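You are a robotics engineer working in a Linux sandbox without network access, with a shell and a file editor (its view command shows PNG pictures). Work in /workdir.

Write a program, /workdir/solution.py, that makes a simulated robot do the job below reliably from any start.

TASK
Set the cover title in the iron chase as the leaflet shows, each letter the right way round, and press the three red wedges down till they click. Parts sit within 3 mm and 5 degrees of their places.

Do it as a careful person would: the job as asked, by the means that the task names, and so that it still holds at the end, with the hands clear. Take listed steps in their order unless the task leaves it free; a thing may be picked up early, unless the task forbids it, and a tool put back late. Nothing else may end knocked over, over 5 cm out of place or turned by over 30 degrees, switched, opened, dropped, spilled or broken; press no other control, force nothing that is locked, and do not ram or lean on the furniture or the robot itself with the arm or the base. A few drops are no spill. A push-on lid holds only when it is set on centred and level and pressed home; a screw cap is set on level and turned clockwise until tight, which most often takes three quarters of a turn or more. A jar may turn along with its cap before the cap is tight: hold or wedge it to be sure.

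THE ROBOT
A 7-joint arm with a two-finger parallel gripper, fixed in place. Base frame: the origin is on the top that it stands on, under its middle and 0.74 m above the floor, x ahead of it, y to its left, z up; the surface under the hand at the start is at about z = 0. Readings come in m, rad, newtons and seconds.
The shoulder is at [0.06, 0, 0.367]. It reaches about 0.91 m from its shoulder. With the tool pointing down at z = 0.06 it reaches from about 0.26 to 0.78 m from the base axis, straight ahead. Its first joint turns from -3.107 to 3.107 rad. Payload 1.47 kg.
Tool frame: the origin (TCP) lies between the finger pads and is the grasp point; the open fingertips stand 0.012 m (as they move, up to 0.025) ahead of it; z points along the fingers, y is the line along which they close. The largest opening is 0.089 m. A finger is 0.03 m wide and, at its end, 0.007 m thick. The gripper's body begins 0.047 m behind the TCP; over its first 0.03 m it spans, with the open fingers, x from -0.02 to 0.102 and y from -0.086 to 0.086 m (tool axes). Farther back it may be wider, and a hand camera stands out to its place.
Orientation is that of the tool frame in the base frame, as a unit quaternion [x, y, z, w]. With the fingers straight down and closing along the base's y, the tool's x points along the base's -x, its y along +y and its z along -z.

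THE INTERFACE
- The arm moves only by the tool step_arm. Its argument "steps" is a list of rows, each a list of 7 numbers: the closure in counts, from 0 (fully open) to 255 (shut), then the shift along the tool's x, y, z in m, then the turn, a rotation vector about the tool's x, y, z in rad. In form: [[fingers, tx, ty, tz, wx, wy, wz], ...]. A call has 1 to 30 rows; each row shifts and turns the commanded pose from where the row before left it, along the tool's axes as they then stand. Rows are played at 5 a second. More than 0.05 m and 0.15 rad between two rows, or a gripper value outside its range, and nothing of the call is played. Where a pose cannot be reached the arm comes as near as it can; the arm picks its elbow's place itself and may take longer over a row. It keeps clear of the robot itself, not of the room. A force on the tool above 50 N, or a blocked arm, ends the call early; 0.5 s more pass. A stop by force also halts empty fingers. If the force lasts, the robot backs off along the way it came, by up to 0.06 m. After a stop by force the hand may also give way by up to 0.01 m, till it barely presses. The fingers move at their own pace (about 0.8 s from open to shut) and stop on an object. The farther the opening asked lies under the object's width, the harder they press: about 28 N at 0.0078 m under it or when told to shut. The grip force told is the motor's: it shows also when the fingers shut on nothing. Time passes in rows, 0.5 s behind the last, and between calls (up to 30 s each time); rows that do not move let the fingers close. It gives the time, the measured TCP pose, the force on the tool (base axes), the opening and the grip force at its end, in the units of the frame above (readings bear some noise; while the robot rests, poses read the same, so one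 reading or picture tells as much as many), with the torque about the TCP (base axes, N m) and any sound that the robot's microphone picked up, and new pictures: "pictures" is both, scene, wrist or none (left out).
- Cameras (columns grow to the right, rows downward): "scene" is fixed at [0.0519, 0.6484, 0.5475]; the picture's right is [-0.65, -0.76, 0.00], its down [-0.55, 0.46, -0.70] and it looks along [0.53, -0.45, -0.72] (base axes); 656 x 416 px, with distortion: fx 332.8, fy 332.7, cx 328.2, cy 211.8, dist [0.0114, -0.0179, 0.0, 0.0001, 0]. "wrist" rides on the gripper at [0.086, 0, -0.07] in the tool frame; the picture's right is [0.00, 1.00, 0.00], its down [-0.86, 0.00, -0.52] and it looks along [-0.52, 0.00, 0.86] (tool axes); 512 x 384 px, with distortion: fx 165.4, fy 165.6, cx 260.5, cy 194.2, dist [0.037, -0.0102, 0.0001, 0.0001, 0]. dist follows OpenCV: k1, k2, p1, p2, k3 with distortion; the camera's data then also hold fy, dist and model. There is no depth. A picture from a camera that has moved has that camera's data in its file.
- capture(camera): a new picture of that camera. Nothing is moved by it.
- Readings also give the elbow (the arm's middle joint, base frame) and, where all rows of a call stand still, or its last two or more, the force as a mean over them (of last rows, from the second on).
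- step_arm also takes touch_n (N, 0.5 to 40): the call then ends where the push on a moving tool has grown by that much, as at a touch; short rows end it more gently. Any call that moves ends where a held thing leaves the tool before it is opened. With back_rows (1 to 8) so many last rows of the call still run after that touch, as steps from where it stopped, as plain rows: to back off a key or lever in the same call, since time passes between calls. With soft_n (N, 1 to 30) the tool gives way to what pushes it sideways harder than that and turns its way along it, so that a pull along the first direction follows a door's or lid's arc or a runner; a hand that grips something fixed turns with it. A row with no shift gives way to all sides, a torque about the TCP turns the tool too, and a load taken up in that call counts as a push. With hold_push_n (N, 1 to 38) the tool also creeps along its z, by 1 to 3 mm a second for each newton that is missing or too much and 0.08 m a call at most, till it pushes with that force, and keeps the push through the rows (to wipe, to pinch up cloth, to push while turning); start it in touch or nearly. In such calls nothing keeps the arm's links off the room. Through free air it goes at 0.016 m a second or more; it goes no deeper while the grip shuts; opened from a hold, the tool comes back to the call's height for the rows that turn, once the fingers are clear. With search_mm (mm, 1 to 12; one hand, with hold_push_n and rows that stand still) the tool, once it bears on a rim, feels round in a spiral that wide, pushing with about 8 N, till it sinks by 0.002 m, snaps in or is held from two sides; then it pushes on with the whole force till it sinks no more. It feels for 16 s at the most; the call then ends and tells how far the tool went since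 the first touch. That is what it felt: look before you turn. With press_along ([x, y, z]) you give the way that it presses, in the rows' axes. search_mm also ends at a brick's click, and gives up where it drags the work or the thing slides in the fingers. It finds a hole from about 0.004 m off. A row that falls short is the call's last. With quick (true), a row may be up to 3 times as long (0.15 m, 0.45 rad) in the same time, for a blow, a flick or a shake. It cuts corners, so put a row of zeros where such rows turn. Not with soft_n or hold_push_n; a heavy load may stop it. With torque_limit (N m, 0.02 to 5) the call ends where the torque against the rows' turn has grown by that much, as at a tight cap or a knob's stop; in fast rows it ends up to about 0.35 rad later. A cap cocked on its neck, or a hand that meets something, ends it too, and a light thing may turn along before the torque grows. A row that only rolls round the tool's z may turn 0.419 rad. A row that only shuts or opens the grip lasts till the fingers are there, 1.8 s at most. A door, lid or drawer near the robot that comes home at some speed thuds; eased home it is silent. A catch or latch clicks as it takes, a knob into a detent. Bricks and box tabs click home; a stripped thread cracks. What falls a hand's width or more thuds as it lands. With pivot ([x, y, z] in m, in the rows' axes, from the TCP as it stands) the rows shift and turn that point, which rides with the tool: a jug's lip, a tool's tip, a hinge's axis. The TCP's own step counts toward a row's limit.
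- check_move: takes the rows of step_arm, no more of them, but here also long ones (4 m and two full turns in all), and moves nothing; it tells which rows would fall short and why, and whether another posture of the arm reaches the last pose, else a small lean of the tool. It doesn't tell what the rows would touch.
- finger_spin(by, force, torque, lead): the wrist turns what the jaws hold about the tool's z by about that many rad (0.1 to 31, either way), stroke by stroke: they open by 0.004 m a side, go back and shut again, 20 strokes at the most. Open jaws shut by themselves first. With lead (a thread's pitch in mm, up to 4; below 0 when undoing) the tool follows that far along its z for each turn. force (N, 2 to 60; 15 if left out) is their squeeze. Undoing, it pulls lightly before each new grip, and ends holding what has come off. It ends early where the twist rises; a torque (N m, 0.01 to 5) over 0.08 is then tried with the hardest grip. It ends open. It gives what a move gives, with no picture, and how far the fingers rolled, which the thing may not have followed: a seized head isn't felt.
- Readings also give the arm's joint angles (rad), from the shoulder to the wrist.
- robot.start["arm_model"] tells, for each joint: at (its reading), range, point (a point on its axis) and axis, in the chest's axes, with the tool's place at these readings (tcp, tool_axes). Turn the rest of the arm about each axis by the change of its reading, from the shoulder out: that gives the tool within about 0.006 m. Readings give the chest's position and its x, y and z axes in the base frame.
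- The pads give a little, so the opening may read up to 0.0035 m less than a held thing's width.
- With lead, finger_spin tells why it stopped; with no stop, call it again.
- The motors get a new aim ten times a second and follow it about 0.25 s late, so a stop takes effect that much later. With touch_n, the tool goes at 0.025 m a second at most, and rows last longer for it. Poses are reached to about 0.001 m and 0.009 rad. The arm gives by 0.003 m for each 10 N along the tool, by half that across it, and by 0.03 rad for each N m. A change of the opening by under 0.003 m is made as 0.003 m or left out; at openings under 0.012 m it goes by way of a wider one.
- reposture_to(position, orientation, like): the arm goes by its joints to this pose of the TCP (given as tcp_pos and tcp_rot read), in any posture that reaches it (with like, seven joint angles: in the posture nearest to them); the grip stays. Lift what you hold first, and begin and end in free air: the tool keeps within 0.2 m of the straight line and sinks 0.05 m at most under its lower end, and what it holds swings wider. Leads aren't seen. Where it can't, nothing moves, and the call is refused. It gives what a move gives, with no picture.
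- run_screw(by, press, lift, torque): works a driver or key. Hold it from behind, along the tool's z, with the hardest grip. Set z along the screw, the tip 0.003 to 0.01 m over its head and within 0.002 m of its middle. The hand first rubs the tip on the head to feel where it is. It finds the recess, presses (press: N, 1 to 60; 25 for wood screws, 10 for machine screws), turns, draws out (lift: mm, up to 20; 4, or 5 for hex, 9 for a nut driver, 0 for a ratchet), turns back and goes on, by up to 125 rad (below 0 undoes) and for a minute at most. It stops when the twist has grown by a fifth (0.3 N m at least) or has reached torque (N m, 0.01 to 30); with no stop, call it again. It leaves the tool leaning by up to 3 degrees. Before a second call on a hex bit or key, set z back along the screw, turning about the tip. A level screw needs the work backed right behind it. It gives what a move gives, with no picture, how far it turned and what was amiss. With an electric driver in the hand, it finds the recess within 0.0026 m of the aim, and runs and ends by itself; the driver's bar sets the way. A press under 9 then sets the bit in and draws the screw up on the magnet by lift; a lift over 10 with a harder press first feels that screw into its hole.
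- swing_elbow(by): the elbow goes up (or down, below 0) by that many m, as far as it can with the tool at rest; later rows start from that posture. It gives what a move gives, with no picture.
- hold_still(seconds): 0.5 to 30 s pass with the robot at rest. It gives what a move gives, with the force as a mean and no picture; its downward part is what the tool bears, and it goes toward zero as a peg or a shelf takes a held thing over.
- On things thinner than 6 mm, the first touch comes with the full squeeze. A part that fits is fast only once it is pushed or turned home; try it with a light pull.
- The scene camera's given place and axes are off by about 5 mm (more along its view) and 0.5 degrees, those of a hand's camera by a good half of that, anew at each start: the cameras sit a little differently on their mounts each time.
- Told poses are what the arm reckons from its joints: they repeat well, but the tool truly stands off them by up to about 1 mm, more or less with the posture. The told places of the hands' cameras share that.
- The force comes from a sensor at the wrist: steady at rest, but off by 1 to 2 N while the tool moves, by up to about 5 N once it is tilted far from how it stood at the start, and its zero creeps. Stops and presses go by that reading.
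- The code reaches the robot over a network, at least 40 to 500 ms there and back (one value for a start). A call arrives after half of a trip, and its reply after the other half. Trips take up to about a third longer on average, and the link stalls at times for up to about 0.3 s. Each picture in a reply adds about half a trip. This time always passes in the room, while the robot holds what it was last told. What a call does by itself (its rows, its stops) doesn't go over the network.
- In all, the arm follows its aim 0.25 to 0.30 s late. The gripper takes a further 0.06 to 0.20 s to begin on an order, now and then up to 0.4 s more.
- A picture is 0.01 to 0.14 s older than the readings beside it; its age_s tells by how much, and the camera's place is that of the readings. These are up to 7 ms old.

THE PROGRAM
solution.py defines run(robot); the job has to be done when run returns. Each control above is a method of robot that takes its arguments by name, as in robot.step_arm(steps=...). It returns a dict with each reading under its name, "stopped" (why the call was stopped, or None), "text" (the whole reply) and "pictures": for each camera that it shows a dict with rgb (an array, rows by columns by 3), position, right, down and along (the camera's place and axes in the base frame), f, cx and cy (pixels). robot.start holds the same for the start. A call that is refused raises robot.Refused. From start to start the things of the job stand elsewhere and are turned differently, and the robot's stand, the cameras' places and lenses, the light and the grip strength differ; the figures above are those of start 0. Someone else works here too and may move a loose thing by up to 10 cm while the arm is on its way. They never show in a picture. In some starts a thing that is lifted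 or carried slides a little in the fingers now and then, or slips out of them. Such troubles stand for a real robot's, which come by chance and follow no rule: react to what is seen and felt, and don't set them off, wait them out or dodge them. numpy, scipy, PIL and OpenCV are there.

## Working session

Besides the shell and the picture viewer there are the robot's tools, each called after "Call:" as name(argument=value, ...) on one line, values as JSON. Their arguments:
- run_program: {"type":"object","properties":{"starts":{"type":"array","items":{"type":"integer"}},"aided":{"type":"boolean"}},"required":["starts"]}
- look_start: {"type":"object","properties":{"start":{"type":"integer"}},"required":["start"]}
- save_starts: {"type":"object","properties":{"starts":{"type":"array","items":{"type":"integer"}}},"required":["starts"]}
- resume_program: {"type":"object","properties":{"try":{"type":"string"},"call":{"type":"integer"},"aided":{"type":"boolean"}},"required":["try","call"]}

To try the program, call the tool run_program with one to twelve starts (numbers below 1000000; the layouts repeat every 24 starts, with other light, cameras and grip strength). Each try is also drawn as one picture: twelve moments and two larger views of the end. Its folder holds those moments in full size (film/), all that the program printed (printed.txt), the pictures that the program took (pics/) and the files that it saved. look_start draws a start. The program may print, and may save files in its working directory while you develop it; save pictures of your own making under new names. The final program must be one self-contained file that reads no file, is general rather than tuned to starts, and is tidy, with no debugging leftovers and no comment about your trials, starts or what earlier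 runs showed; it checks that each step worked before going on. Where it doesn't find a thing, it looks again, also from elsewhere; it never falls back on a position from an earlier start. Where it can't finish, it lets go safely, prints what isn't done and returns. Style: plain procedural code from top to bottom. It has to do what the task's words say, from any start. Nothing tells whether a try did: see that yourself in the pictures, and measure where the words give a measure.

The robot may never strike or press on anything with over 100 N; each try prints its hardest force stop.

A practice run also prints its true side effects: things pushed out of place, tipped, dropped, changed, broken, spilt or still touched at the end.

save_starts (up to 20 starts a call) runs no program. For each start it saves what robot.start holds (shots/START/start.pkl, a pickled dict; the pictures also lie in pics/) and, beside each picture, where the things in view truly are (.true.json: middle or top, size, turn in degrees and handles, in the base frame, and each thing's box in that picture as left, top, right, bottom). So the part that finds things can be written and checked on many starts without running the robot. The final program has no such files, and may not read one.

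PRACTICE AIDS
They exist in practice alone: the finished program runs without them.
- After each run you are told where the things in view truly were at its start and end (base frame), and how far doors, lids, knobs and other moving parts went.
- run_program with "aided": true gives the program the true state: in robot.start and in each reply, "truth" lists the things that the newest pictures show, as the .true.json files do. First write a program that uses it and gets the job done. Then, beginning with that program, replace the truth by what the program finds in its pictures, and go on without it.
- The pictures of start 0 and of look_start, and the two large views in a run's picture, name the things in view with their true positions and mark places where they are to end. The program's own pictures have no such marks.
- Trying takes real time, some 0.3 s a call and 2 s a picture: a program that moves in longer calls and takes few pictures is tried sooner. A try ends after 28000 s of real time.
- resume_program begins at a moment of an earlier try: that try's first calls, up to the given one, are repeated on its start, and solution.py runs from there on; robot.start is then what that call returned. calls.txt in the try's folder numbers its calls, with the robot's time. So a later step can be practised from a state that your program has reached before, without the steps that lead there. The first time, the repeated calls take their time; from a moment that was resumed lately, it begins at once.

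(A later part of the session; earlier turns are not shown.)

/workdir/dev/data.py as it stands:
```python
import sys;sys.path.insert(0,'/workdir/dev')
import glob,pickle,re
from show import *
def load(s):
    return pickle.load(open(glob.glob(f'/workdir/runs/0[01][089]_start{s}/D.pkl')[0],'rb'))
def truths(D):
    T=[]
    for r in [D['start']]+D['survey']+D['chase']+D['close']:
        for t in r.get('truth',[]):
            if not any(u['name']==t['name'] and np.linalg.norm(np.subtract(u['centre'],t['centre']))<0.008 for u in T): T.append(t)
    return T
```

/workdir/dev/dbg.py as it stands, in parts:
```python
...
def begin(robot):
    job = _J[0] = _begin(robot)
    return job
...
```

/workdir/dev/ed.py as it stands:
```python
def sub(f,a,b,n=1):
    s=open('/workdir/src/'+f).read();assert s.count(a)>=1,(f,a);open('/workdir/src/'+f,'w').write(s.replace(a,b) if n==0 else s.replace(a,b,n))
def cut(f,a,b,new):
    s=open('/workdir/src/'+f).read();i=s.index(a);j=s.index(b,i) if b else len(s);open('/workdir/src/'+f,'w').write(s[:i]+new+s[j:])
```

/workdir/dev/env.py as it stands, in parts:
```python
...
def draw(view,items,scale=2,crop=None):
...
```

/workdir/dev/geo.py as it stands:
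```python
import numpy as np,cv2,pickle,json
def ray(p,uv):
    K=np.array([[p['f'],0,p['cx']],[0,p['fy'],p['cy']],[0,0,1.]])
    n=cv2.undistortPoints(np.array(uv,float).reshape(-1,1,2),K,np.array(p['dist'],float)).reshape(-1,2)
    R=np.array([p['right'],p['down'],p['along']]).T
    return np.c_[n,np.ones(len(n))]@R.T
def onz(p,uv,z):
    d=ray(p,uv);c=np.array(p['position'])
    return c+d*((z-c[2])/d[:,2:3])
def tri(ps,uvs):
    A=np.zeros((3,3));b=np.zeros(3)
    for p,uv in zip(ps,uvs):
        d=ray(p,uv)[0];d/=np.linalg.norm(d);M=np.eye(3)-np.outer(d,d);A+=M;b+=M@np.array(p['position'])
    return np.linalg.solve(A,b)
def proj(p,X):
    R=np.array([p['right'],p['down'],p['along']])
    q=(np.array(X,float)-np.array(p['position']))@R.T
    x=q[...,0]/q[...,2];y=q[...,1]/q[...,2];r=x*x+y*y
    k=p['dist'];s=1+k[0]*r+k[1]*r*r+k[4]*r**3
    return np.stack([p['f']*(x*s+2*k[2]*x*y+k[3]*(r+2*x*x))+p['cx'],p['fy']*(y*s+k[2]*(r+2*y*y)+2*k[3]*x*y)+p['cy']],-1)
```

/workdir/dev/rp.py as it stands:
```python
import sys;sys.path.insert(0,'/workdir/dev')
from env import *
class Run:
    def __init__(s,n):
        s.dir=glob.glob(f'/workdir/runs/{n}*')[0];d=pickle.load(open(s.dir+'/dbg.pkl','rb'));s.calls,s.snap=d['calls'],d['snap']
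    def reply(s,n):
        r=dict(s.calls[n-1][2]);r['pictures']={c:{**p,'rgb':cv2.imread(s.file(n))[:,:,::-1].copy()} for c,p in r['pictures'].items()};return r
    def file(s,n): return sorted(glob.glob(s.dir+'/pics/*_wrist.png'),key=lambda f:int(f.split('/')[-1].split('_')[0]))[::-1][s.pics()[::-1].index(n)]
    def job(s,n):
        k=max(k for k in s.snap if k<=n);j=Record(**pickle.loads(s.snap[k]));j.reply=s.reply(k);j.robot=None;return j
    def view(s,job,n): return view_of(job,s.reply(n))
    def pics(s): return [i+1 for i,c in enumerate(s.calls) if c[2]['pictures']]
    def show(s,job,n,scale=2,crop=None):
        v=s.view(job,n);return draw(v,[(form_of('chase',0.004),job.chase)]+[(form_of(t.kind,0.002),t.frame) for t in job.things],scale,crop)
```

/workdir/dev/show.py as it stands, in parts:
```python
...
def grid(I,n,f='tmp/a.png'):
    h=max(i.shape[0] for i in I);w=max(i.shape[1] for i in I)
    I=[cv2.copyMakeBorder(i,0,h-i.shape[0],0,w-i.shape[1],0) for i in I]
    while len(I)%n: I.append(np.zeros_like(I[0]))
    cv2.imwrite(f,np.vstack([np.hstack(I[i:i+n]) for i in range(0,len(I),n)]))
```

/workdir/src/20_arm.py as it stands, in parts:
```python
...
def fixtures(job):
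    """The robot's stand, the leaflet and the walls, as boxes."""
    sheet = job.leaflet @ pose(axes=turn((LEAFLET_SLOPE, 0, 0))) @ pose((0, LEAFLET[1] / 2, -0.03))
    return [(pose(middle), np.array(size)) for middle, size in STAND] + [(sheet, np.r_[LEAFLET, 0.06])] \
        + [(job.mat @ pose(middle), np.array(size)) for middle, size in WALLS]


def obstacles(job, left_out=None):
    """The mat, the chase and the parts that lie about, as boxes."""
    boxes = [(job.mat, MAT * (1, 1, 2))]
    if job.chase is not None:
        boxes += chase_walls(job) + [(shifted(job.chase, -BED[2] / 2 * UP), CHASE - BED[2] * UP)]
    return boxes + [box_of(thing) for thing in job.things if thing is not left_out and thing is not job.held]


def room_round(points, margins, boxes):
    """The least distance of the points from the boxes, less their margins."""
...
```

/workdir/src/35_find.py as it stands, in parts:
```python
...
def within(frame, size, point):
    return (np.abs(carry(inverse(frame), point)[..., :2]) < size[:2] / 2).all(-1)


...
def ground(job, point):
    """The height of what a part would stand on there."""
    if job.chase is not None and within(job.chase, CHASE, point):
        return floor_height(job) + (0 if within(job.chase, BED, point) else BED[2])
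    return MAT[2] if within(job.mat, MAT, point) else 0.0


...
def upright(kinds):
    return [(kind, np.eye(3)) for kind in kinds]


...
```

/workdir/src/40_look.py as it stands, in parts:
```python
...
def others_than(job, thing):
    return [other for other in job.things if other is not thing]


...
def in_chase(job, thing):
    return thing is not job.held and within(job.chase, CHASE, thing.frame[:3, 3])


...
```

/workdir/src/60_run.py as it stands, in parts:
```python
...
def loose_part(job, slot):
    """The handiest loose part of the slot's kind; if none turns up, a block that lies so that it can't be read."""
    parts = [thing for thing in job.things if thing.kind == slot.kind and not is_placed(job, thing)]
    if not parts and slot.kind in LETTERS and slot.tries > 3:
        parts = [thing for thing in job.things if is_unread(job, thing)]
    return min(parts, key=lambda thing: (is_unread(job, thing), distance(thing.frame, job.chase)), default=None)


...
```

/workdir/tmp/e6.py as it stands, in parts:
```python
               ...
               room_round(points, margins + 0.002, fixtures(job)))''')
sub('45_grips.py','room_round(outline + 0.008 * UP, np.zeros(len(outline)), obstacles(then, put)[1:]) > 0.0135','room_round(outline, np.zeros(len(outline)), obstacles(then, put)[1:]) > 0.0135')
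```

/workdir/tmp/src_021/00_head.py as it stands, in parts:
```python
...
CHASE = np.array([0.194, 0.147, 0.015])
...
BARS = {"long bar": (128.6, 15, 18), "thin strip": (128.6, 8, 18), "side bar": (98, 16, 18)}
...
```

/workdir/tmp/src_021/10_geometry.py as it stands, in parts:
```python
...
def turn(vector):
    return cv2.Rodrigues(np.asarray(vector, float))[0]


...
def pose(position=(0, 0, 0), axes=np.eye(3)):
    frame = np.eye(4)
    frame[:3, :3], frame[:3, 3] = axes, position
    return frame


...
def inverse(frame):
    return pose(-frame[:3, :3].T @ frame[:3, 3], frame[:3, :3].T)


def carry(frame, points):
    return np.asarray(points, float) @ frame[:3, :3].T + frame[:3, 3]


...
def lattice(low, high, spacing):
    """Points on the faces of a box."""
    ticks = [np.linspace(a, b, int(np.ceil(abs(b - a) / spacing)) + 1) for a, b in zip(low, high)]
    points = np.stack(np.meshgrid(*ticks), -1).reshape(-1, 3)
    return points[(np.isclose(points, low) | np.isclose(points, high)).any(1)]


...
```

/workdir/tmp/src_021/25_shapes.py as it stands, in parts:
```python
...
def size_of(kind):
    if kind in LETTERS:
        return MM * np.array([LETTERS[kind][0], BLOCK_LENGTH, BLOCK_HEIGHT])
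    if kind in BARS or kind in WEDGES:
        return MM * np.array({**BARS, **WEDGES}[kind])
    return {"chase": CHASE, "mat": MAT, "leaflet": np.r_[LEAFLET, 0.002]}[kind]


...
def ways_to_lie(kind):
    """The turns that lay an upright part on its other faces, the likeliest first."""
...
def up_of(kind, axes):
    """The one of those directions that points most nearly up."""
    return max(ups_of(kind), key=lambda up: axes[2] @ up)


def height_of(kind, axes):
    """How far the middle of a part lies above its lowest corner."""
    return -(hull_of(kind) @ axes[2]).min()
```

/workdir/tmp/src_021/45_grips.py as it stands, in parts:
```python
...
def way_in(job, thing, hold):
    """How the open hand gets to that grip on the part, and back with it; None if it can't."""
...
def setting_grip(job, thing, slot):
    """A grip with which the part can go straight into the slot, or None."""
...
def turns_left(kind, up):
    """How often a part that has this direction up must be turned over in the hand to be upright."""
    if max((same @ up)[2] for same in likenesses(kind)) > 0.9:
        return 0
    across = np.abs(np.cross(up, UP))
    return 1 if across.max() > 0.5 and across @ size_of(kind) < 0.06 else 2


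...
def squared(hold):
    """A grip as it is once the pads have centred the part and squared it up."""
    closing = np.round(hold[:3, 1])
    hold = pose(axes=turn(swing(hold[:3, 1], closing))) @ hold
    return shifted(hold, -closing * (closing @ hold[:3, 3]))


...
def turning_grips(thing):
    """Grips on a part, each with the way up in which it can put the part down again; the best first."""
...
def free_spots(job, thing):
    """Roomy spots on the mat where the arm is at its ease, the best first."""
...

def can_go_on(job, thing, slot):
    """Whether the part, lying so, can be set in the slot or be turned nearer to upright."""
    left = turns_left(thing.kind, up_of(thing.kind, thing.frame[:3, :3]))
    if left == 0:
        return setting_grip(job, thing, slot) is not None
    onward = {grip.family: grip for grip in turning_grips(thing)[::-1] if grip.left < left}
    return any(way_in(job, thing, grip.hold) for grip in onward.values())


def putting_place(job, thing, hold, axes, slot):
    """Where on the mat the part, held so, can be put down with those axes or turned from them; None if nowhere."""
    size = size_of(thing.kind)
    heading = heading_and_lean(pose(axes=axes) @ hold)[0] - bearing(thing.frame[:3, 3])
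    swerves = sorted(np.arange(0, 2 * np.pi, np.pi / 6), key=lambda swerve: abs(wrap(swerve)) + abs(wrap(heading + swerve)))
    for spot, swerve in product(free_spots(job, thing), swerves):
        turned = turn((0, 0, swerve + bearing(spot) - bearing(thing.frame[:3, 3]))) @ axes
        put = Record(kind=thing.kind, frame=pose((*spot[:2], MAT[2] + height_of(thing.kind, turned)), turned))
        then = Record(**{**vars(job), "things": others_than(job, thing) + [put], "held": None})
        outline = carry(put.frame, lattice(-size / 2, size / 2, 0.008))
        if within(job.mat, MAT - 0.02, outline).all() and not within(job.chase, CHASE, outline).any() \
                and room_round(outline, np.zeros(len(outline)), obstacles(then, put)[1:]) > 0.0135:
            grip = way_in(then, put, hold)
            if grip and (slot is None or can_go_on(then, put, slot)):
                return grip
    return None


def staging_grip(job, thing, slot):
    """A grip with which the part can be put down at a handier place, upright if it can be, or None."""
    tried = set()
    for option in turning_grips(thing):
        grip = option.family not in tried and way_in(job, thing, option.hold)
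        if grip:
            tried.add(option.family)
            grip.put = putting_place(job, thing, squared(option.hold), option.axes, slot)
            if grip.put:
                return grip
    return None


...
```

```bash
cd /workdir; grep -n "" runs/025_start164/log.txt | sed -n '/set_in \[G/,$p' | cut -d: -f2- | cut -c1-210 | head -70
```

```text
 199  508.8  set_in [G [330.5 628.3  17.5] m0.61 r0.94] <G>
 202  516.4    refresh [0.2 0.1 0.3] [ 0.0 -0.0 -0.2]
 205  524.9    took: opening 30.0 width 30.0 q [ 1.2  1.1  0.0  1.1 -0.0  0.9  1.1]
 207  529.4   in hand [ 0.1 -0.1 -0.7] [-0.1  1.2 -0.1]
 207  529.4   chase [-0.3 -0.3  0.0] [ 0.0  0.0 -0.0] match 0.77
 208  529.4      ! step_arm stopped in row 18: the force on the tool changed by as much as was asked; the commanded po  [0.2 0.4 0.6]
 208  534.1   lowered: off [-0.4  0.4  1.2] [0.2 0.2 0.3] q [ 0.7  0.4  0.0  2.6 -0.1  0.2 -0.8]
 209  534.1     ! step_arm stopped in row 9: the force on the tool changed by as much as was asked; the commanded pos  [ 0.6 -0.9  0.3]
 212  542.2  push [G [317.4 253.6  20.5] m0.61 r0.85] <G>
 216  550.9     ! step_arm stopped in row 15: the force on the tool changed by as much as was asked; the commanded po  [-0.5  0.3  0.0]
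 217  558.2    pushed to [ 0.6  0.7 -0.0] force [-0.3 -0.5  0.0]
 219  562.7    chase [ 0.2  0.4 -0.0] [-0.0 -0.0  0.1] match 0.78
 219  562.7   form N[-1.5  0.2  0.3] (7)
 219  562.7    -> miss [ 1.2  0.4 -0.0] 0.2 deg things 23
 219  562.7 advance <thin strip>
 219  562.7  inspect [thin strip [507.5 -46.4   4.1] up[-0.0  1.0  0.0] m0.84 r0.00]
 222  569.4   refresh [-0.4 -0.1  0.4] [ 0.0 -0.0  0.0]
 222  569.4  stage [thin strip [507.8 -46.9   4.0] up[-0.0  1.0 -0.0] m0.84 r0.00] <thin strip>
 225  580.3    refresh [ 0.8  2.2 -0.4] [ 7.1 -0.2 -2.4]
 229  591.6    refresh [-0.5 -2.1  0.6] [-7.1  0.2  2.4]
 232  601.6    refresh [ 0.7  2.3 -0.3] [ 6.1 -0.2 -2.4]
 232  601.6    TROUBLE in pick : there is no way to grip the thin strip
 232  601.6 recover
 232  601.6  free_hand
 233  601.6     . hold_still [0.13, 0.53, -0.03, 2.13, -0.71, 0.8, 2.47]
 233  604.1 advance <thin strip>
 233  604.1  inspect [thin strip [507.6 -46.0   6.5] up[-0.0  1.0 -0.1] m0.84 r0.00]
 237  611.1   refresh [-1.0  0.3 -0.1] [1.0 0.2 2.1]
 237  611.1  stage [thin strip [507.3 -47.0   6.8] up[-0.0  1.0 -0.1] m0.84 r0.00] <thin strip>
 240  620.1    refresh [ 0.5 -1.0  0.1] [0.1 0.0 0.4]
 242  626.6      TROUBLE in check_hold : the thin strip is not in the grip as it should be
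 244  631.1 recover
 244  631.1  free_hand
 245  631.1     . hold_still [-0.14, 0.48, 0.03, 2.17, 0.0, 0.61, -1.48]
 245  632.5  look_round
 249  639.0 advance <thin strip>
 249  639.0  inspect [thin strip [507.4 -46.5   5.8] up[ 0.0  1.0 -0.1] m0.84 r0.00]
 253  644.7   refresh [ -0.3  -3.4 -14.7] [ 4.3 11.8 -2.8]
 253  644.7  stage [thin strip [492.6 -43.7   4.3] up[-0.0  1.0 -0.2] m0.84 r0.00] <thin strip>
 253  644.7    TROUBLE in pick : there is no way to grip the thin strip
 253  644.7 recover
 253  644.7  free_hand
 254  644.7     . hold_still [-0.27, 0.31, -0.01, 2.46, 0.01, 0.37, -1.18]
 254  646.9 advance <thin strip>
 254  646.9  inspect [thin strip [492.6 -43.7   4.3] up[-0.0  1.0 -0.2] m0.84 r0.00]
 258  652.5   refresh [ 0.3 -0.2  0.4] [-2.2 -0.1 -0.2]
 258  652.5  stage [thin strip [493.0 -43.5   4.0] up[-0.0  1.0 -0.2] m0.84 r0.00] <thin strip>
 261  658.3    refresh [ 0.0 -0.1  0.1] [-1.3 -0.0  0.0]
 263  664.7      TROUBLE in check_hold : the thin strip is not in the grip as it should be
 265  669.2 recover
 265  669.2  free_hand
 266  669.2     . hold_still [-0.18, 0.47, 0.03, 2.2, -0.06, 0.61, -1.68]
 266  670.6  look_round
 270  677.4 advance <thin strip>
 270  677.4  inspect [thin strip [493.1 -43.5   3.9] up[-0.0  1.0 -0.1] m0.84 r0.00]
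 274  682.9   refresh [ 0.8  2.8 11.7] [-2.3 -2.3  0.5]
 274  682.9  stage [thin strip [505.0 -42.6   4.9] up[-0.0  1.0 -0.1] m0.84 r0.00] <thin strip>
 277  691.5    refresh [-0.1 -0.0  0.1] [-0.7  0.1  0.3]
 280  700.5    took: opening 18.0 width 18.0 q [-0.0  0.5 -0.0  2.2  0.0  0.6  1.6]
 280  700.5   put_down
 282  703.5    in hand [-0.1  0.6  1.0] [ 0.4 -0.6  0.3]
 283  703.5       ! step_arm stopped in row 19: the force on the tool changed by as much as was asked; the commanded po  [0.3 0.6 0.5]
 283  708.4    lowered: off [0.1 0.4 1.1] [-0.1  0.2  0.1] q [ 0.5  0.4 -0.0  2.6  0.0  0.1  1.1]
 285  712.7 advance <thin strip>
 285  712.7  inspect [thin strip [409.9 124.2  10.0] up[-0.0  1.0 -0.0] m0.84 r0.00]
 287  715.9   refresh [ 0.6  0.0 -0.3] [-0.0  0.3 -0.0]
 287  715.9  stage [thin strip [409.3 124.4  10.0] up[-0.0  1.0  0.0] m0.84 r0.00] <thin strip>
 290  723.5    refresh [-0.6  0.1  0.2] [-0.0 -0.1  0.0]
 293  732.1    took: opening 18.0 width 18.0 q [ 0.5  0.3  0.0  2.6 -1.5  0.5 -0.6]
 293  732.1   put_down
```

View /workdir/runs/025_start164/film.png

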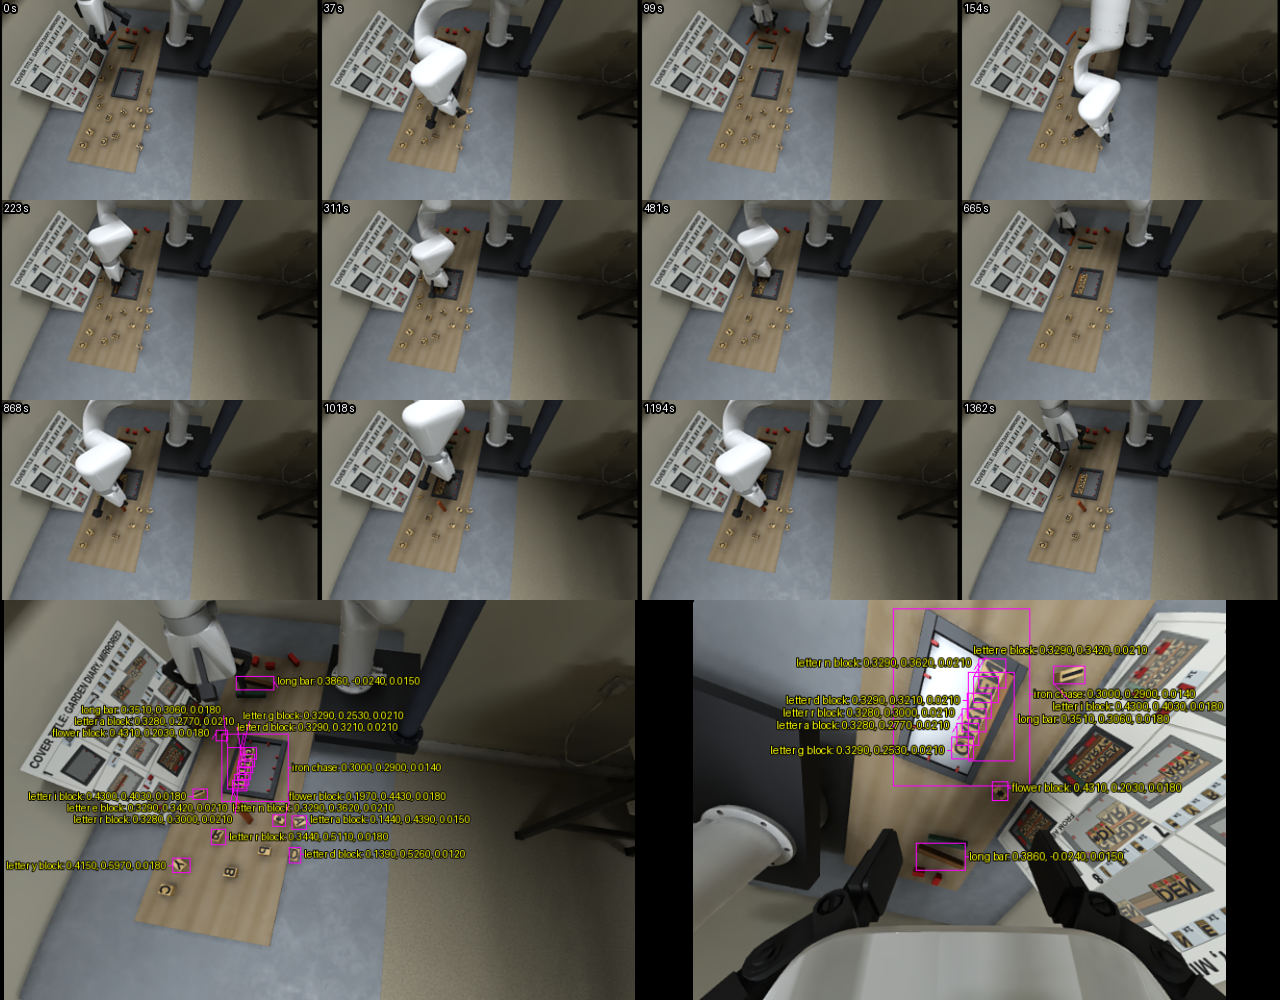

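```bash
cd /workdir && awk '$1>=293' runs/025_start164/log.txt | grep -v "step_arm\|advance\|inspect" | cut -c1-150 | head -48; cat dev/show.py
```

```text
 293  732.1    took: opening 18.0 width 18.0 q [ 0.5  0.3  0.0  2.6 -1.5  0.5 -0.6]
 293  732.1   put_down
 296  738.9    in hand [-1.4 -0.1  0.4] [-0.3  0.2 -0.6]
 298  747.8    lowered: off [ 0.1  0.0 -0.8] [ 0.1  0.1 -0.0] q [ 0.7  0.9  0.1  1.6  0.8  1.4 -2.6]
 302  757.6   refresh [ 0.0  0.2 -0.4] [ 0.2  0.0 -0.0]
 302  757.6  stage [thin strip [274.7 453.9  70.3] up[1.0 0.0 0.0] m0.84 r0.00] <thin strip>
 305  766.2    refresh [ 0.0 -0.1 -0.1] [ 1.0 -0.0  0.0]
 308  775.4    took: opening 8.0 width 8.0 q [ 1.1  0.3  0.0  2.1 -0.0  0.7 -0.1]
 308  775.4   put_down
 310  777.8    in hand [-0.1 -0.1  0.2] [ 0.3  0.0 -0.1]
 311  783.4    lowered: off [ 0.3  0.3 -0.3] [0.2 0.2 0.0] q [ 1.1  0.4  0.0  2.1 -0.0  0.6 -0.1]
 315  791.5   refresh [0.0 0.2 0.2] [-0.1 -0.0 -0.0]
 315  791.5  stage [thin strip [274.8 454.4  70.3] up[ 1.0  0.0 -0.0] m0.84 r0.00] <thin strip>
 318  798.5    refresh [ 0.0  0.1 -0.1] [ 0.2 -0.0  0.0]
 321  807.7    took: opening 8.0 width 8.0 q [ 1.1  0.3  0.1  2.1 -0.0  0.7 -0.1]
 321  807.7   put_down
 323  810.0    in hand [-0.0  0.0  0.3] [0.2 0.1 0.0]
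 324  815.7    lowered: off [-0.4  0.1 -0.4] [ 0.2  0.1 -0.2] q [ 1.1  0.4  0.1  2.1 -0.0  0.6 -0.0]
 328  823.9   refresh [ 0.0 -0.1  0.1] [ 0.1 -0.0 -0.0]
 328  823.9  stage [thin strip [274.6 455.1  70.3] up[ 1.0  0.0 -0.0] m0.84 r0.00] <thin strip>
 331  831.1    refresh [ 0.0  0.3 -0.1] [ 0.6 -0.0 -0.0]
 334  840.5    took: opening 8.0 width 8.0 q [ 1.1  0.3  0.0  2.1 -0.0  0.7 -0.1]
 334  840.5   put_down
 336  842.8    in hand [-0.4 -0.2 -0.0] [ 0.1  0.1 -0.2]
 337  848.5    lowered: off [-0.3  0.2 -0.4] [0.1 0.2 0.2] q [ 1.1  0.4  0.0  2.1 -0.0  0.6 -0.0]
 341  856.6   refresh [ 0.0 -0.1 -0.4] [-0.4 -0.0 -0.0]
 341  856.6  stage [thin strip [274.3 454.5  70.3] up[ 1.0  0.0 -0.0] m0.84 r0.00] <thin strip>
 344  863.5    refresh [ 0.0  0.0 -0.1] [ 1.0 -0.0 -0.0]
 347  873.1    took: opening 8.0 width 8.0 q [ 1.1  0.3  0.0  2.1 -0.0  0.7 -0.1]
 347  873.1   put_down
 349  875.5    in hand [ 0.1 -0.0  0.3] [ 0.1  0.2 -0.0]
 350  881.1    lowered: off [-0.2  0.6 -0.3] [0.2 0.0 0.1] q [ 1.1  0.4  0.0  2.1 -0.0  0.6 -0.0]
 354  889.3   refresh [ 0.0 -0.5  0.5] [-0.2 -0.0 -0.0]
 354  889.3  stage [thin strip [274.9 455.4  70.3] up[ 1.0  0.0 -0.0] m0.84 r0.00] <thin strip>
 357  895.8    refresh [ 0.0  0.2 -0.1] [-0.0 -0.0 -0.0]
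 360  905.1    took: opening 8.0 width 8.0 q [ 1.1  0.3  0.0  2.1 -0.0  0.8 -0.0]
 360  905.1   put_down
 362  907.4    in hand [0.1 0.1 0.3] [0.2 0.1 0.1]
 363  913.1    lowered: off [ 0.2 -0.1 -0.1] [0.1 0.1 0.1] q [ 1.1  0.4  0.0  2.1 -0.0  0.6 -0.0]
 367  921.7   refresh [ 0.0 -0.4 -0.3] [-0.1 -0.0 -0.0]
 367  921.7  stage [thin strip [274.0 454.2  70.3] up[ 1.0  0.0 -0.0] m0.84 r0.00] <thin strip>
 370  928.6    refresh [-0.0  0.1  0.0] [0.7 0.0 0.0]
 373  938.1    took: opening 8.0 width 8.0 q [ 1.1  0.3  0.0  2.1 -0.0  0.8 -0.1]
 373  938.1   put_down
 375  940.4    in hand [ 0.1 -0.2  0.4] [ 0.1  0.1 -0.3]
 376  946.1    lowered: off [-0.5  0.2 -0.4] [-0.0 -0.2  0.2] q [ 1.1  0.4  0.0  2.1 -0.0  0.6 -0.0]
 380  954.5   refresh [0.0 0.3 0.1] [-0.4 -0.0 -0.0]
 380  954.5  stage [thin strip [275.3 454.9  70.3] up[ 1.0  0.0 -0.0] m0.84 r0.00] <thin strip>
import sys;sys.path.insert(0,'/workdir/dev')
from geo import *
def br(im,g=0.65):
    im=im[:,:,::-1].astype(float);return (np.clip(im/np.percentile(im,99.5),0,1)**g*255).astype(np.uint8)
def grid(I,n,f='tmp/a.png'):
    h=max(i.shape[0] for i in I);w=max(i.shape[1] for i in I)
    I=[cv2.copyMakeBorder(i,0,h-i.shape[0],0,w-i.shape[1],0) for i in I]
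    while len(I)%n: I.append(np.zeros_like(I[0]))
    cv2.imwrite(f,np.vstack([np.hstack(I[i:i+n]) for i in range(0,len(I),n)]))
```

```bash
cd /workdir && export OMP_NUM_THREADS=1 OPENBLAS_NUM_THREADS=1 && cat > tmp/n1.py <<'E'
import sys;sys.path.insert(0,'/workdir/dev')
from rp import *
R=Run('025_start164');P=[n for n in R.pics() if n>219];print(P[:30])
ims=[]
for n in [222,225,229,237,240,253]:
    job=R.job(n);t=[t for t in job.things if t.kind=='thin strip'][0]
    im=draw(R.view(job,n),[],3,(t.frame[:3,3],420));cv2.putText(im,str(n),(5,20),0,.7,(255,0,0),2);ims.append(im)
grid(ims,3)
E
python tmp/n1.py
```

```text
[222, 225, 229, 232, 235, 237, 240, 247, 249, 251, 253, 256, 258, 261, 268, 270, 272, 274, 277, 282, 287, 290, 296, 302, 305, 310, 315, 318, 323, 328]
```

View /workdir/tmp/a.png

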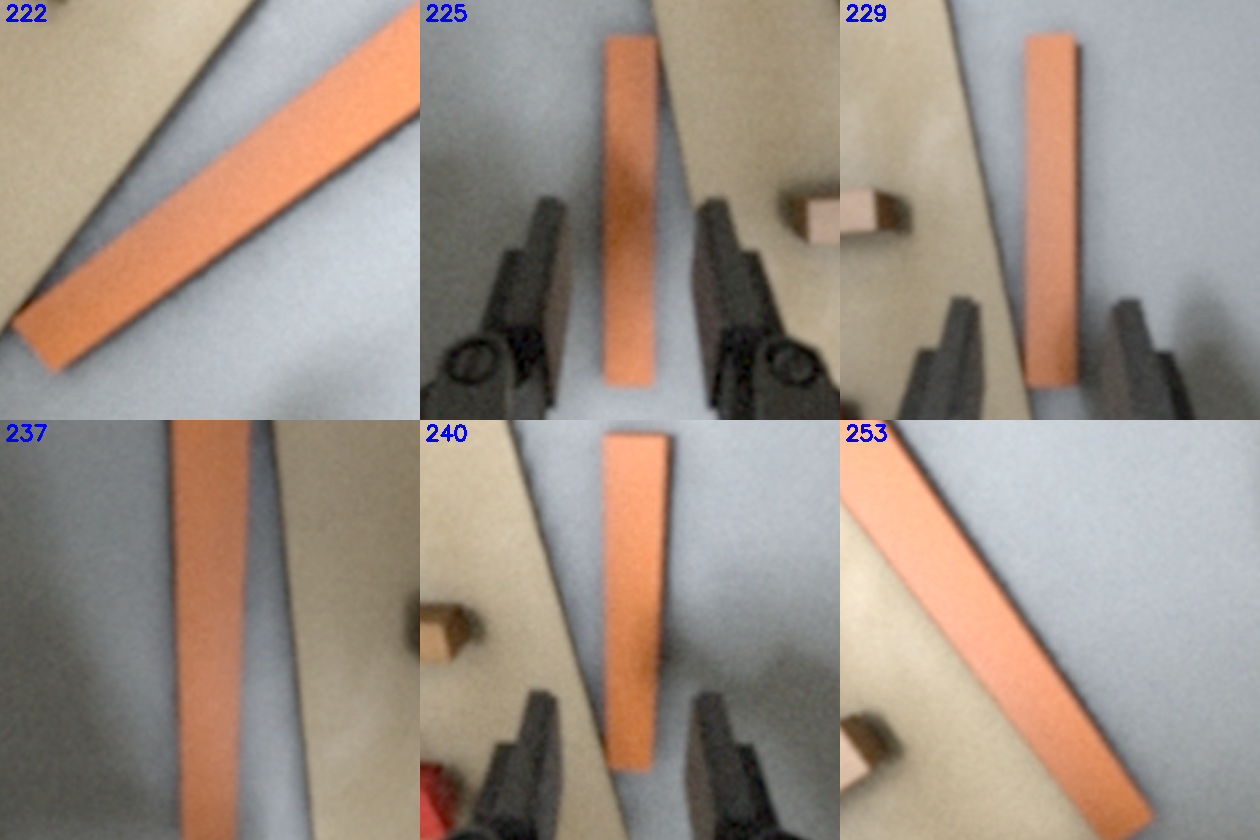

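```bash
cd /workdir && export OMP_NUM_THREADS=1 OPENBLAS_NUM_THREADS=1 && cat > tmp/n2.py <<'E'
import sys;sys.path.insert(0,'/workdir/dev')
from rp import *
R=Run('025_start164');job=R.job(302);t=[t for t in job.things if t.kind=='thin strip'][0];slot=job.slots[7]
print(t.frame, turns_left(t.kind,up_of(t.kind,t.frame[:3,:3])))
print('spots',[np.round(s*1e3) for s in free_spots(job,t)])
for o in job.things:
    if not in_chase(job,o): print(o.kind,o.frame[:2,3]*1e3,end='; ')
print()
tried=set();n=0
for o in turning_grips(t):
    if o.family in tried: continue
    g=way_in(job,t,o.hold)
    if g:
        tried.add(o.family);t0=time.time()
        p0=putting_place(job,t,squared(o.hold),o.axes,None);p=putting_place(job,t,squared(o.hold),o.axes,slot)
        laid=pose(axes=o.axes)@o.hold
        print(o.left,np.array(o.family),'cost %.2f'%o.cost,'hold',o.hold[:3,3]*1e3,'tool z then',laid[:3,2],'x',laid[:3,0],bool(p0),bool(p),'%.1f'%(time.time()-t0));n+=1
        if n>8: break
print(sorted({(o.left,)+tuple(np.round(o.family,2)) for o in turning_grips(t) if o.left==0}))
E
python tmp/n2.py 2>&1 | sed 's/np.float64//g' | cut -c1-900; cat tmp/p3.py
```

```text
[[ 0.    0.93  0.37  0.27]
 [ 0.   -0.37  0.93  0.45]
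 [ 1.   -0.    0.    0.07]
 [ 0.    0.    0.    1.  ]] 1
spots [array([275., 454.,  15.]), array([335., 439.,  15.]), array([200., 679.,  15.]), array([230.,  79.,  15.]), array([425., 304.,  15.]), array([305., 109.,  15.])]
side bar [382.58  30.01]; thin strip [274.66 454.31]; long bar [384.56 -24.88]; C [425.3  659.58]; B [285.25 594.83]; P [215.43 528.79]; R [344.35 509.86]; A [143.69 437.6 ]; * [430.1 202.7]; * [197.19 442.68]; Y [415.5  596.05]; I [429.23 402.03]; short wedge [ 402.45 -112.64]; short wedge [ 347.27 -101.11]; long wedge [ 274.47 -141.63]; D [138.87 525.13]; 
0 [ 1.    1.   -0.52  0.    0.    0.    1.  ] cost 1.46 hold [69.19 -0.   20.85] tool z then [ 0.32  0.8  -0.5 ] x [0.18 0.46 0.87] False False 0.3
1 [1. 1. 0. 0. 1. 0. 0.] cost 0.34 hold [65. -0.  0.] tool z then [ 0. -0. -1.] x [0.37 0.93 0.  ] True True 0.5
1 [ 1.    1.   -0.26  0.    1.    0.    0.  ] cost 0.55 hold [68.04 -0.    6.39] tool z then [-0.1  -0.24 -0.97] x [ 0.36  0.9  -0.26] True True 0.5
1 [1.   1.   0.26 0.   1.   0.   0.  ] cost 0.55 hold [68.04 -0.   -6.39] tool z then [ 0.1   0.24 -0.97] x [0.36 0.9  0.26] True True 0.5
1 [2. 1. 0. 0. 1. 0. 0.] cost 0.63 hold [65.18 -0.    0.  ] tool z then [ 0. -0. -1.] x [-0.93  0.37  0.  ] True True 0.5
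1 [ 2. -1.  0.  0.  1.  0.  0.] cost 0.63 hold [65.18 -0.    0.  ] tool z then [ 0. -0. -1.] x [ 0.93 -0.37 -0.  ] True True 0.5
1 [ 1.    1.   -0.52  0.    1.    0.    0.  ] cost 0.76 hold [69.19 -0.    5.98] tool z then [-0.18 -0.46 -0.87] x [ 0.32  0.8  -0.5 ] True True 0.5
1 [1.   1.   0.52 0.   1.   0.   0.  ] cost 0.76 hold [69.19 -0.   -5.97] tool z then [ 0.18  0.46 -0.87] x [0.32 0.8  0.5 ] True True 0.5
1 [ 2.    1.   -0.26  0.    1.    0.    0.  ] cost 0.90 hold [68.22 -3.44  0.  ] tool z then [ 0.24 -0.1  -0.97] x [-0.9   0.36 -0.26] True True 0.5
[(0, (1.0), (-1.0), (-1.05), (0.0), (0.0), (0.0), (-1.0)), (0, (1.0), (-1.0), (-0.79), (0.0), (0.0), (0.0), (-1.0)), (0, (1.0), (-1.0), (-0.52), (0.0), (0.0), (0.0), (-1.0)), (0, (1.0), (-1.0), (1.05), (0.0), (0.0), (0.0), (1.0)), (0, (1.0), (1.0), (-1.05), (0.0), (0.0), (0.0), (1.0)), (0, (1.0), (1.0), (-0.79), (0.0), (0.0), (0.0), (1.0)), (0, (1.0), (1.0), (-0.52), (0.0), (0.0), (0.0), (1.0)), (0, (1.0), (1.0), (1.05), (0.0), (0.0), (0.0), (-1.0))]
import sys;sys.path.insert(0,'dev')
from env import *
from multiprocessing import Pool
S=pickle.load(open('tmp/scan.pkl','rb'))
def one(s):
    D=load(s);job=begin(Record(start=D['start']));job.mat,job.leaflet,job.tint,job.chase,job.things=S[s]
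    out=[];t0=time.time();rng=np.random.default_rng(s)
    for i,slot in enumerate(job.slots):
        thing=loose_part(job,slot);f0=thing.frame;res='';tt=time.time()
        for k in range(6):
            thing.frame=pose(f0[:3,3]+rng.normal(0,1,3)*(.0012,.0012,0)*(k>0),turn(rng.normal(0,1,3)*(np.array([.015,.015,.02]) if not lies_flat(job,thing.kind,f0) else np.array([0,0,.02]))*(k>0))@f0[:3,:3])
            if setting_grip(job,thing,slot): res+='.'
            else: res+='s' if staging_grip(job,thing,slot) else 'X'
        if 'X' in res or time.time()-tt>15: out.append(f'   {slot.kind}: {res} at {np.round(f0[:3,3]*1e3)} up {np.round(f0[2,:3],2)} yaw {np.degrees(yaw_of(f0[:3,0])):.0f} {time.time()-tt:.0f}s')
        thing.frame=job.chase@slot.place
    return f'layout {s-24} {time.time()-t0:.0f}s '+'\n'.join(out)
if __name__=='__main__':
    with Pool(2) as p:
        for m in p.imap(one,[int(a) for a in sys.argv[1:]] or range(24,48)): print(m,flush=True)
```

```bash
cd /workdir && export OMP_NUM_THREADS=1 OPENBLAS_NUM_THREADS=1 && PYTHONPATH=dev python - <<'E'
from ed import *
cut('45_grips.py','def can_go_on','def putting_place','''def can_go_on(job, thing, slot):
    """Whether the part, lying so, can be got into the slot by moves that each bring it nearer to upright."""
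    left = turns_left(thing.kind, up_of(thing.kind, thing.frame[:3, :3]))
    return (staging_grip(job, thing, slot, left - 1) if left else setting_grip(job, thing, slot)) is not None


''')
sub('45_grips.py','def staging_grip(job, thing, slot):','def staging_grip(job, thing, slot, most_left=2):')
sub('45_grips.py','grip = option.family not in tried and way_in(job, thing, option.hold)','grip = option.left <= most_left and option.family not in tried and way_in(job, thing, option.hold)')
sub('45_grips.py','''        then = Record(**{**vars(job), "things": others_than(job, thing) + [put], "held": None})
''','''        if np.abs(put.frame - thing.frame).max() < 0.03:
            continue
        then = Record(**{**vars(job), "things": others_than(job, thing) + [put], "held": None})
''')
E
cat > tmp/p4.py <<'E'
"""whole chains: mode real = parts as they lie; mode drop = random poses"""
import sys;sys.path.insert(0,'dev')
from env import *
from multiprocessing import Pool
S=pickle.load(open('tmp/scan_old.pkl','rb'))
def chain(job,thing,slot,rng):
    res=''
    for k in range(6):
        if setting_grip(job,thing,slot): return res+'.'
        g=staging_grip(job,thing,slot)
        if not g: return res+'X'
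        f=g.put.tool@inverse(g.put.hold);thing.frame=pose(f[:3,3]+rng.normal(0,1,3)*(.001,.001,0),turn((0,0,rng.normal(0,.02)))@f[:3,:3])
        res+=str(turns_left(thing.kind,up_of(thing.kind,f[:3,:3])))
    return res+'LOOP'
def one(a):
    s,mode=a
    D=load(s);job=begin(Record(start=D['start']));job.mat,job.leaflet,job.tint,job.chase,job.things=S[s]
    out=[];t0=time.time();rng=np.random.default_rng(s);n=0
    for i,slot in enumerate(job.slots):
        thing=loose_part(job,slot);f0=thing.frame
        if thing is None: continue
        if mode=='drop' and rng.random()<0.5:
            for _ in range(200):
                axes=turn((0,0,rng.uniform(0,7)))@([np.eye(3)]+ways_to_lie(thing.kind)[:1 if thing.kind in BARS else None])[rng.integers(2 if thing.kind in BARS else 1+len(ways_to_lie(thing.kind)))]
                u=rng.uniform(0,.8);p=f0[:3,3]*(1-u)+job.chase[:3,3]*u+rng.normal(0,.02,3)
                thing.frame=pose((*p[:2],ground(job,p)+height_of(thing.kind,axes)+1e-4),axes)
                pts=carry(thing.frame,lattice(-size_of(thing.kind)/2,size_of(thing.kind)/2,.004))
                if room_round(pts,np.zeros(len(pts)),obstacles(job,thing)+fixtures(job))>-0.003 and room_round(pts,np.zeros(len(pts)),obstacles(job,thing)[1:])>0 and not within(job.chase,CHASE,p): break
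            else: thing.frame=f0
            f0=thing.frame;n+=1
        elif mode=='drop': thing.frame=job.chase@slot.place;continue
        tt=time.time();res=chain(job,thing,slot,rng)
        if res[-1]!='.' or time.time()-tt>20 or len(res)>3: out.append(f'\n   {slot.kind}: {res} at {np.round(f0[:3,3]*1e3)} up {np.round(f0[2,:3],1)} {time.time()-tt:.0f}s')
        if res[-1]!='.': pickle.dump((s,i,f0,[(t.kind,t.frame) for t in job.things if t is not thing]),open(f'tmp/fail_{mode}_{s}_{i}.pkl','wb'))
        thing.frame=job.chase@slot.place
    return f'layout {s-24} n {n} {time.time()-t0:.0f}s '+''.join(out)
if __name__=='__main__':
    with Pool(2) as p:
        for m in p.imap(one,[(s,sys.argv[1]) for s in [int(a) for a in sys.argv[2:]] or range(24,48)]): print(m,flush=True)
E
time python tmp/p4.py real
```

```text
layout 0 n 0 2s 
layout 1 n 0 6s 
layout 2 n 0 1s 
layout 3 n 0 6s 
layout 4 n 0 5s 
layout 5 n 0 8s 
layout 6 n 0 2s 
layout 7 n 0 2s 
layout 8 n 0 2s 
layout 9 n 0 8s 
   A: 110. at [233. 743.  12.] up [ 1. -0.  0.] 4s
layout 10 n 0 4s 
layout 11 n 0 1s 
layout 12 n 0 3s 
layout 13 n 0 5s 
layout 14 n 0 3s 
layout 15 n 0 4s 
layout 16 n 0 5s 
layout 17 n 0 17s 
   long bar: 210. at [ 304. -380.    7.] up [-0.  1. -0.] 4s
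layout 18 n 0 3s 
layout 19 n 0 4s 
layout 20 n 0 4s 
layout 21 n 0 1s 
layout 22 n 0 8s 
layout 23 n 0 12s 
real	1m1.823s
user	1m55.832s
sys	0m0.255s
```

```bash
cd /workdir && export OMP_NUM_THREADS=1 OPENBLAS_NUM_THREADS=1; rm -f tmp/fail_*; time python tmp/p4.py drop
```

```text
layout 0 n 9 498s 
   long bar: X at [287.  40.  14.] up [0. 1. 0.] 446s
   R: 210. at [368. 356.  18.] up [ 0.  0. -1.] 18s
   thin strip: 110. at [447.  51.  10.] up [0. 1. 0.] 5s
   I: 210. at [279. 316.  18.] up [ 0.  0. -1.] 19s
layout 1 n 12 153s 
   short wedge: X at [ 322. -121.   16.] up [ 0.  0. -1.] 139s
Still running in the background as job /tmp/bash_jobs.1000/362ff077ebc7 (pid 20227).
```

```bash
kill -- -$(cat /tmp/bash_jobs.1000/362ff077ebc7/pid); cd /workdir && export OMP_NUM_THREADS=1 OPENBLAS_NUM_THREADS=1 && ls tmp/fail_* && cat > tmp/p5.py <<'E'
import sys;sys.path.insert(0,'dev')
from env import *
from collections import Counter
S=pickle.load(open('tmp/scan_old.pkl','rb'))
def case(f):
    s,i,f0,others=pickle.load(open(f,'rb'))
    D=load(s);job=begin(Record(start=D['start']));job.mat,job.leaflet,job.tint,job.chase,_=S[s]
    slot=job.slots[i];t=Record(kind=slot.kind,frame=f0,read=1);job.things=[Record(kind=k,frame=fr,read=1) for k,fr in others]+[t]
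    return job,t,slot
if __name__=='__main__':
  for f in sys.argv[1:]:
    job,t,slot=case(f);print(f,t.kind,'spots',[np.round(s[:2]*1e3) for s in free_spots(job,t)])
    tried=set();t0=time.time();G=turning_grips(t);print('grips',len(G),'%.2f'%(time.time()-t0))
    for o in G:
        if o.family in tried or len(tried)>7: continue
        g=way_in(job,t,o.hold)
        if g:
            tried.add(o.family);t0=time.time();p0=putting_place(job,t,squared(o.hold),o.axes,None)
            print(o.left,np.array(o.family),'cost %.2f'%o.cost,bool(p0),'%.1f'%(time.time()-t0))
    print(Counter(o.left for o in G))
E
python tmp/p5.py tmp/fail_drop_24_*.pkl tmp/fail_drop_25_*.pkl
```

```text
tmp/fail_drop_24_0.pkl
tmp/fail_drop_25_18.pkl
tmp/fail_drop_24_0.pkl long bar spots [array([276., -35.]), array([336., -35.]), array([231.,  -5.]), array([396., -35.]), array([321., 370.]), array([426., 250.])]
grips 956 0.15
1 [ 2.   -1.   -0.52  0.   -1.    0.    0.  ] cost 1.54 False 0.3
2 [ 2. -1.  0.  0.  0.  1.  0.] cost 0.58 True 0.0
2 [ 2.   -1.   -0.26  0.    0.    1.    0.  ] cost 0.95 True 0.0
2 [ 2.   -1.   -0.52  0.    0.    1.    0.  ] cost 1.38 True 0.0
2 [ 2.    1.    0.   -0.33  0.    1.    0.  ] cost 1.83 True 0.0
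2 [ 2.   -1.    0.   -0.33  0.    1.    0.  ] cost 1.83 True 0.0
2 [ 2.   -1.    0.    0.33  0.    1.    0.  ] cost 1.83 True 0.0
2 [ 2.   -1.    0.26  0.    0.    1.    0.  ] cost 2.69 True 0.1
Counter({2: 684, 1: 272})
tmp/fail_drop_25_18.pkl short wedge spots [array([ 425., -100.]), array([290., 455.]), array([ 365., -100.]), array([230., 455.]), array([425., -40.]), array([425., 155.])]
grips 255 0.20
2 [ 1.  1.  0.  0.  0.  0. -1.] cost 1.17 True 0.0
2 [ 1. -1.  0.  0.  0.  0. -1.] cost 1.17 True 0.0
2 [ 0. -1.  0.  0.  0.  0. -1.] cost 1.72 True 0.0
2 [ 0.  1.  0.  0.  0.  0. -1.] cost 1.77 True 0.0
2 [ 1.    1.   -0.26  0.    0.    0.   -1.  ] cost 2.57 True 0.0
2 [ 1.   -1.   -0.26  0.    0.    0.   -1.  ] cost 2.57 True 0.0
2 [ 0.   -1.   -0.26  0.    0.    0.   -1.  ] cost 2.62 True 0.0
2 [ 0.   -1.    0.26  0.    0.    0.   -1.  ] cost 2.62 True 0.0
Counter({2: 252, 1: 3})
```

```bash
cd /workdir && for f in runs/02[1345]*/log.txt; do grep -n -A14 "TROUBLE in \(travel\|check_hold\|set_in\|pick\|put_down\).*\(left\|leaves\|slip\|lost\|held\|not in the grip\)" $f | grep "TROUBLE\|found \[\|forget" | cut -d- -f2- | cut -c1-170 | sed "s|^|$(echo $f | cut -c6-17) |"; done | head -50
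```

```text
021_start75/ 592: 605 1283.5     TROUBLE in travel : the held thing left the tool; the commanded pose is now the measured one
021_start75/  606 1284.8   forget [long wedge [371.1 -97.2  68.9] up[0.1 0.8 0.5] m0.82 r0.00]
021_start75/  610 1292.5   scan for ['long wedge'] found [long wedge [ 377.8 -136.5   14.1] up[-0.0  1.0  0.3] m0.76 r0.00]
021_start76/ 331: 342  882.5    TROUBLE in travel : the held thing left the tool; the commanded pose is now the measured one
021_start76/  343  884.0   forget [I [296.8 628.6  59.0] m0.73 r0.87]
021_start76/  347  892.6   scan for ['I'] found [I [263.1 639.2  13.1] up[-1.0 -0.0 -0.0] m0.82 r0.00]
021_start76/  355  912.8    forget [I [263.1 639.2  13.1] up[-1.0 -0.0 -0.0] m0.82 r0.00]
023_start112 158: 264  580.7    TROUBLE in travel : the held thing left the tool; the commanded pose is now the measured one
023_start112  265  581.8   forget [G [357.5 252.1  57.3] m0.65 r0.86]
023_start112  269  586.8   scan for ['G', '*', '*', 'P'] found [G [333.9 279.9  17.6] m0.74 r0.89]
023_start113 259: 410  957.9      TROUBLE in check_hold : the letter I is not in the grip as it should be
025_start164 148: 242  626.6      TROUBLE in check_hold : the thin strip is not in the grip as it should be
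025_start164  253  644.7    TROUBLE in pick : there is no way to grip the thin strip
025_start164 166: 263  664.7      TROUBLE in check_hold : the thin strip is not in the grip as it should be
```

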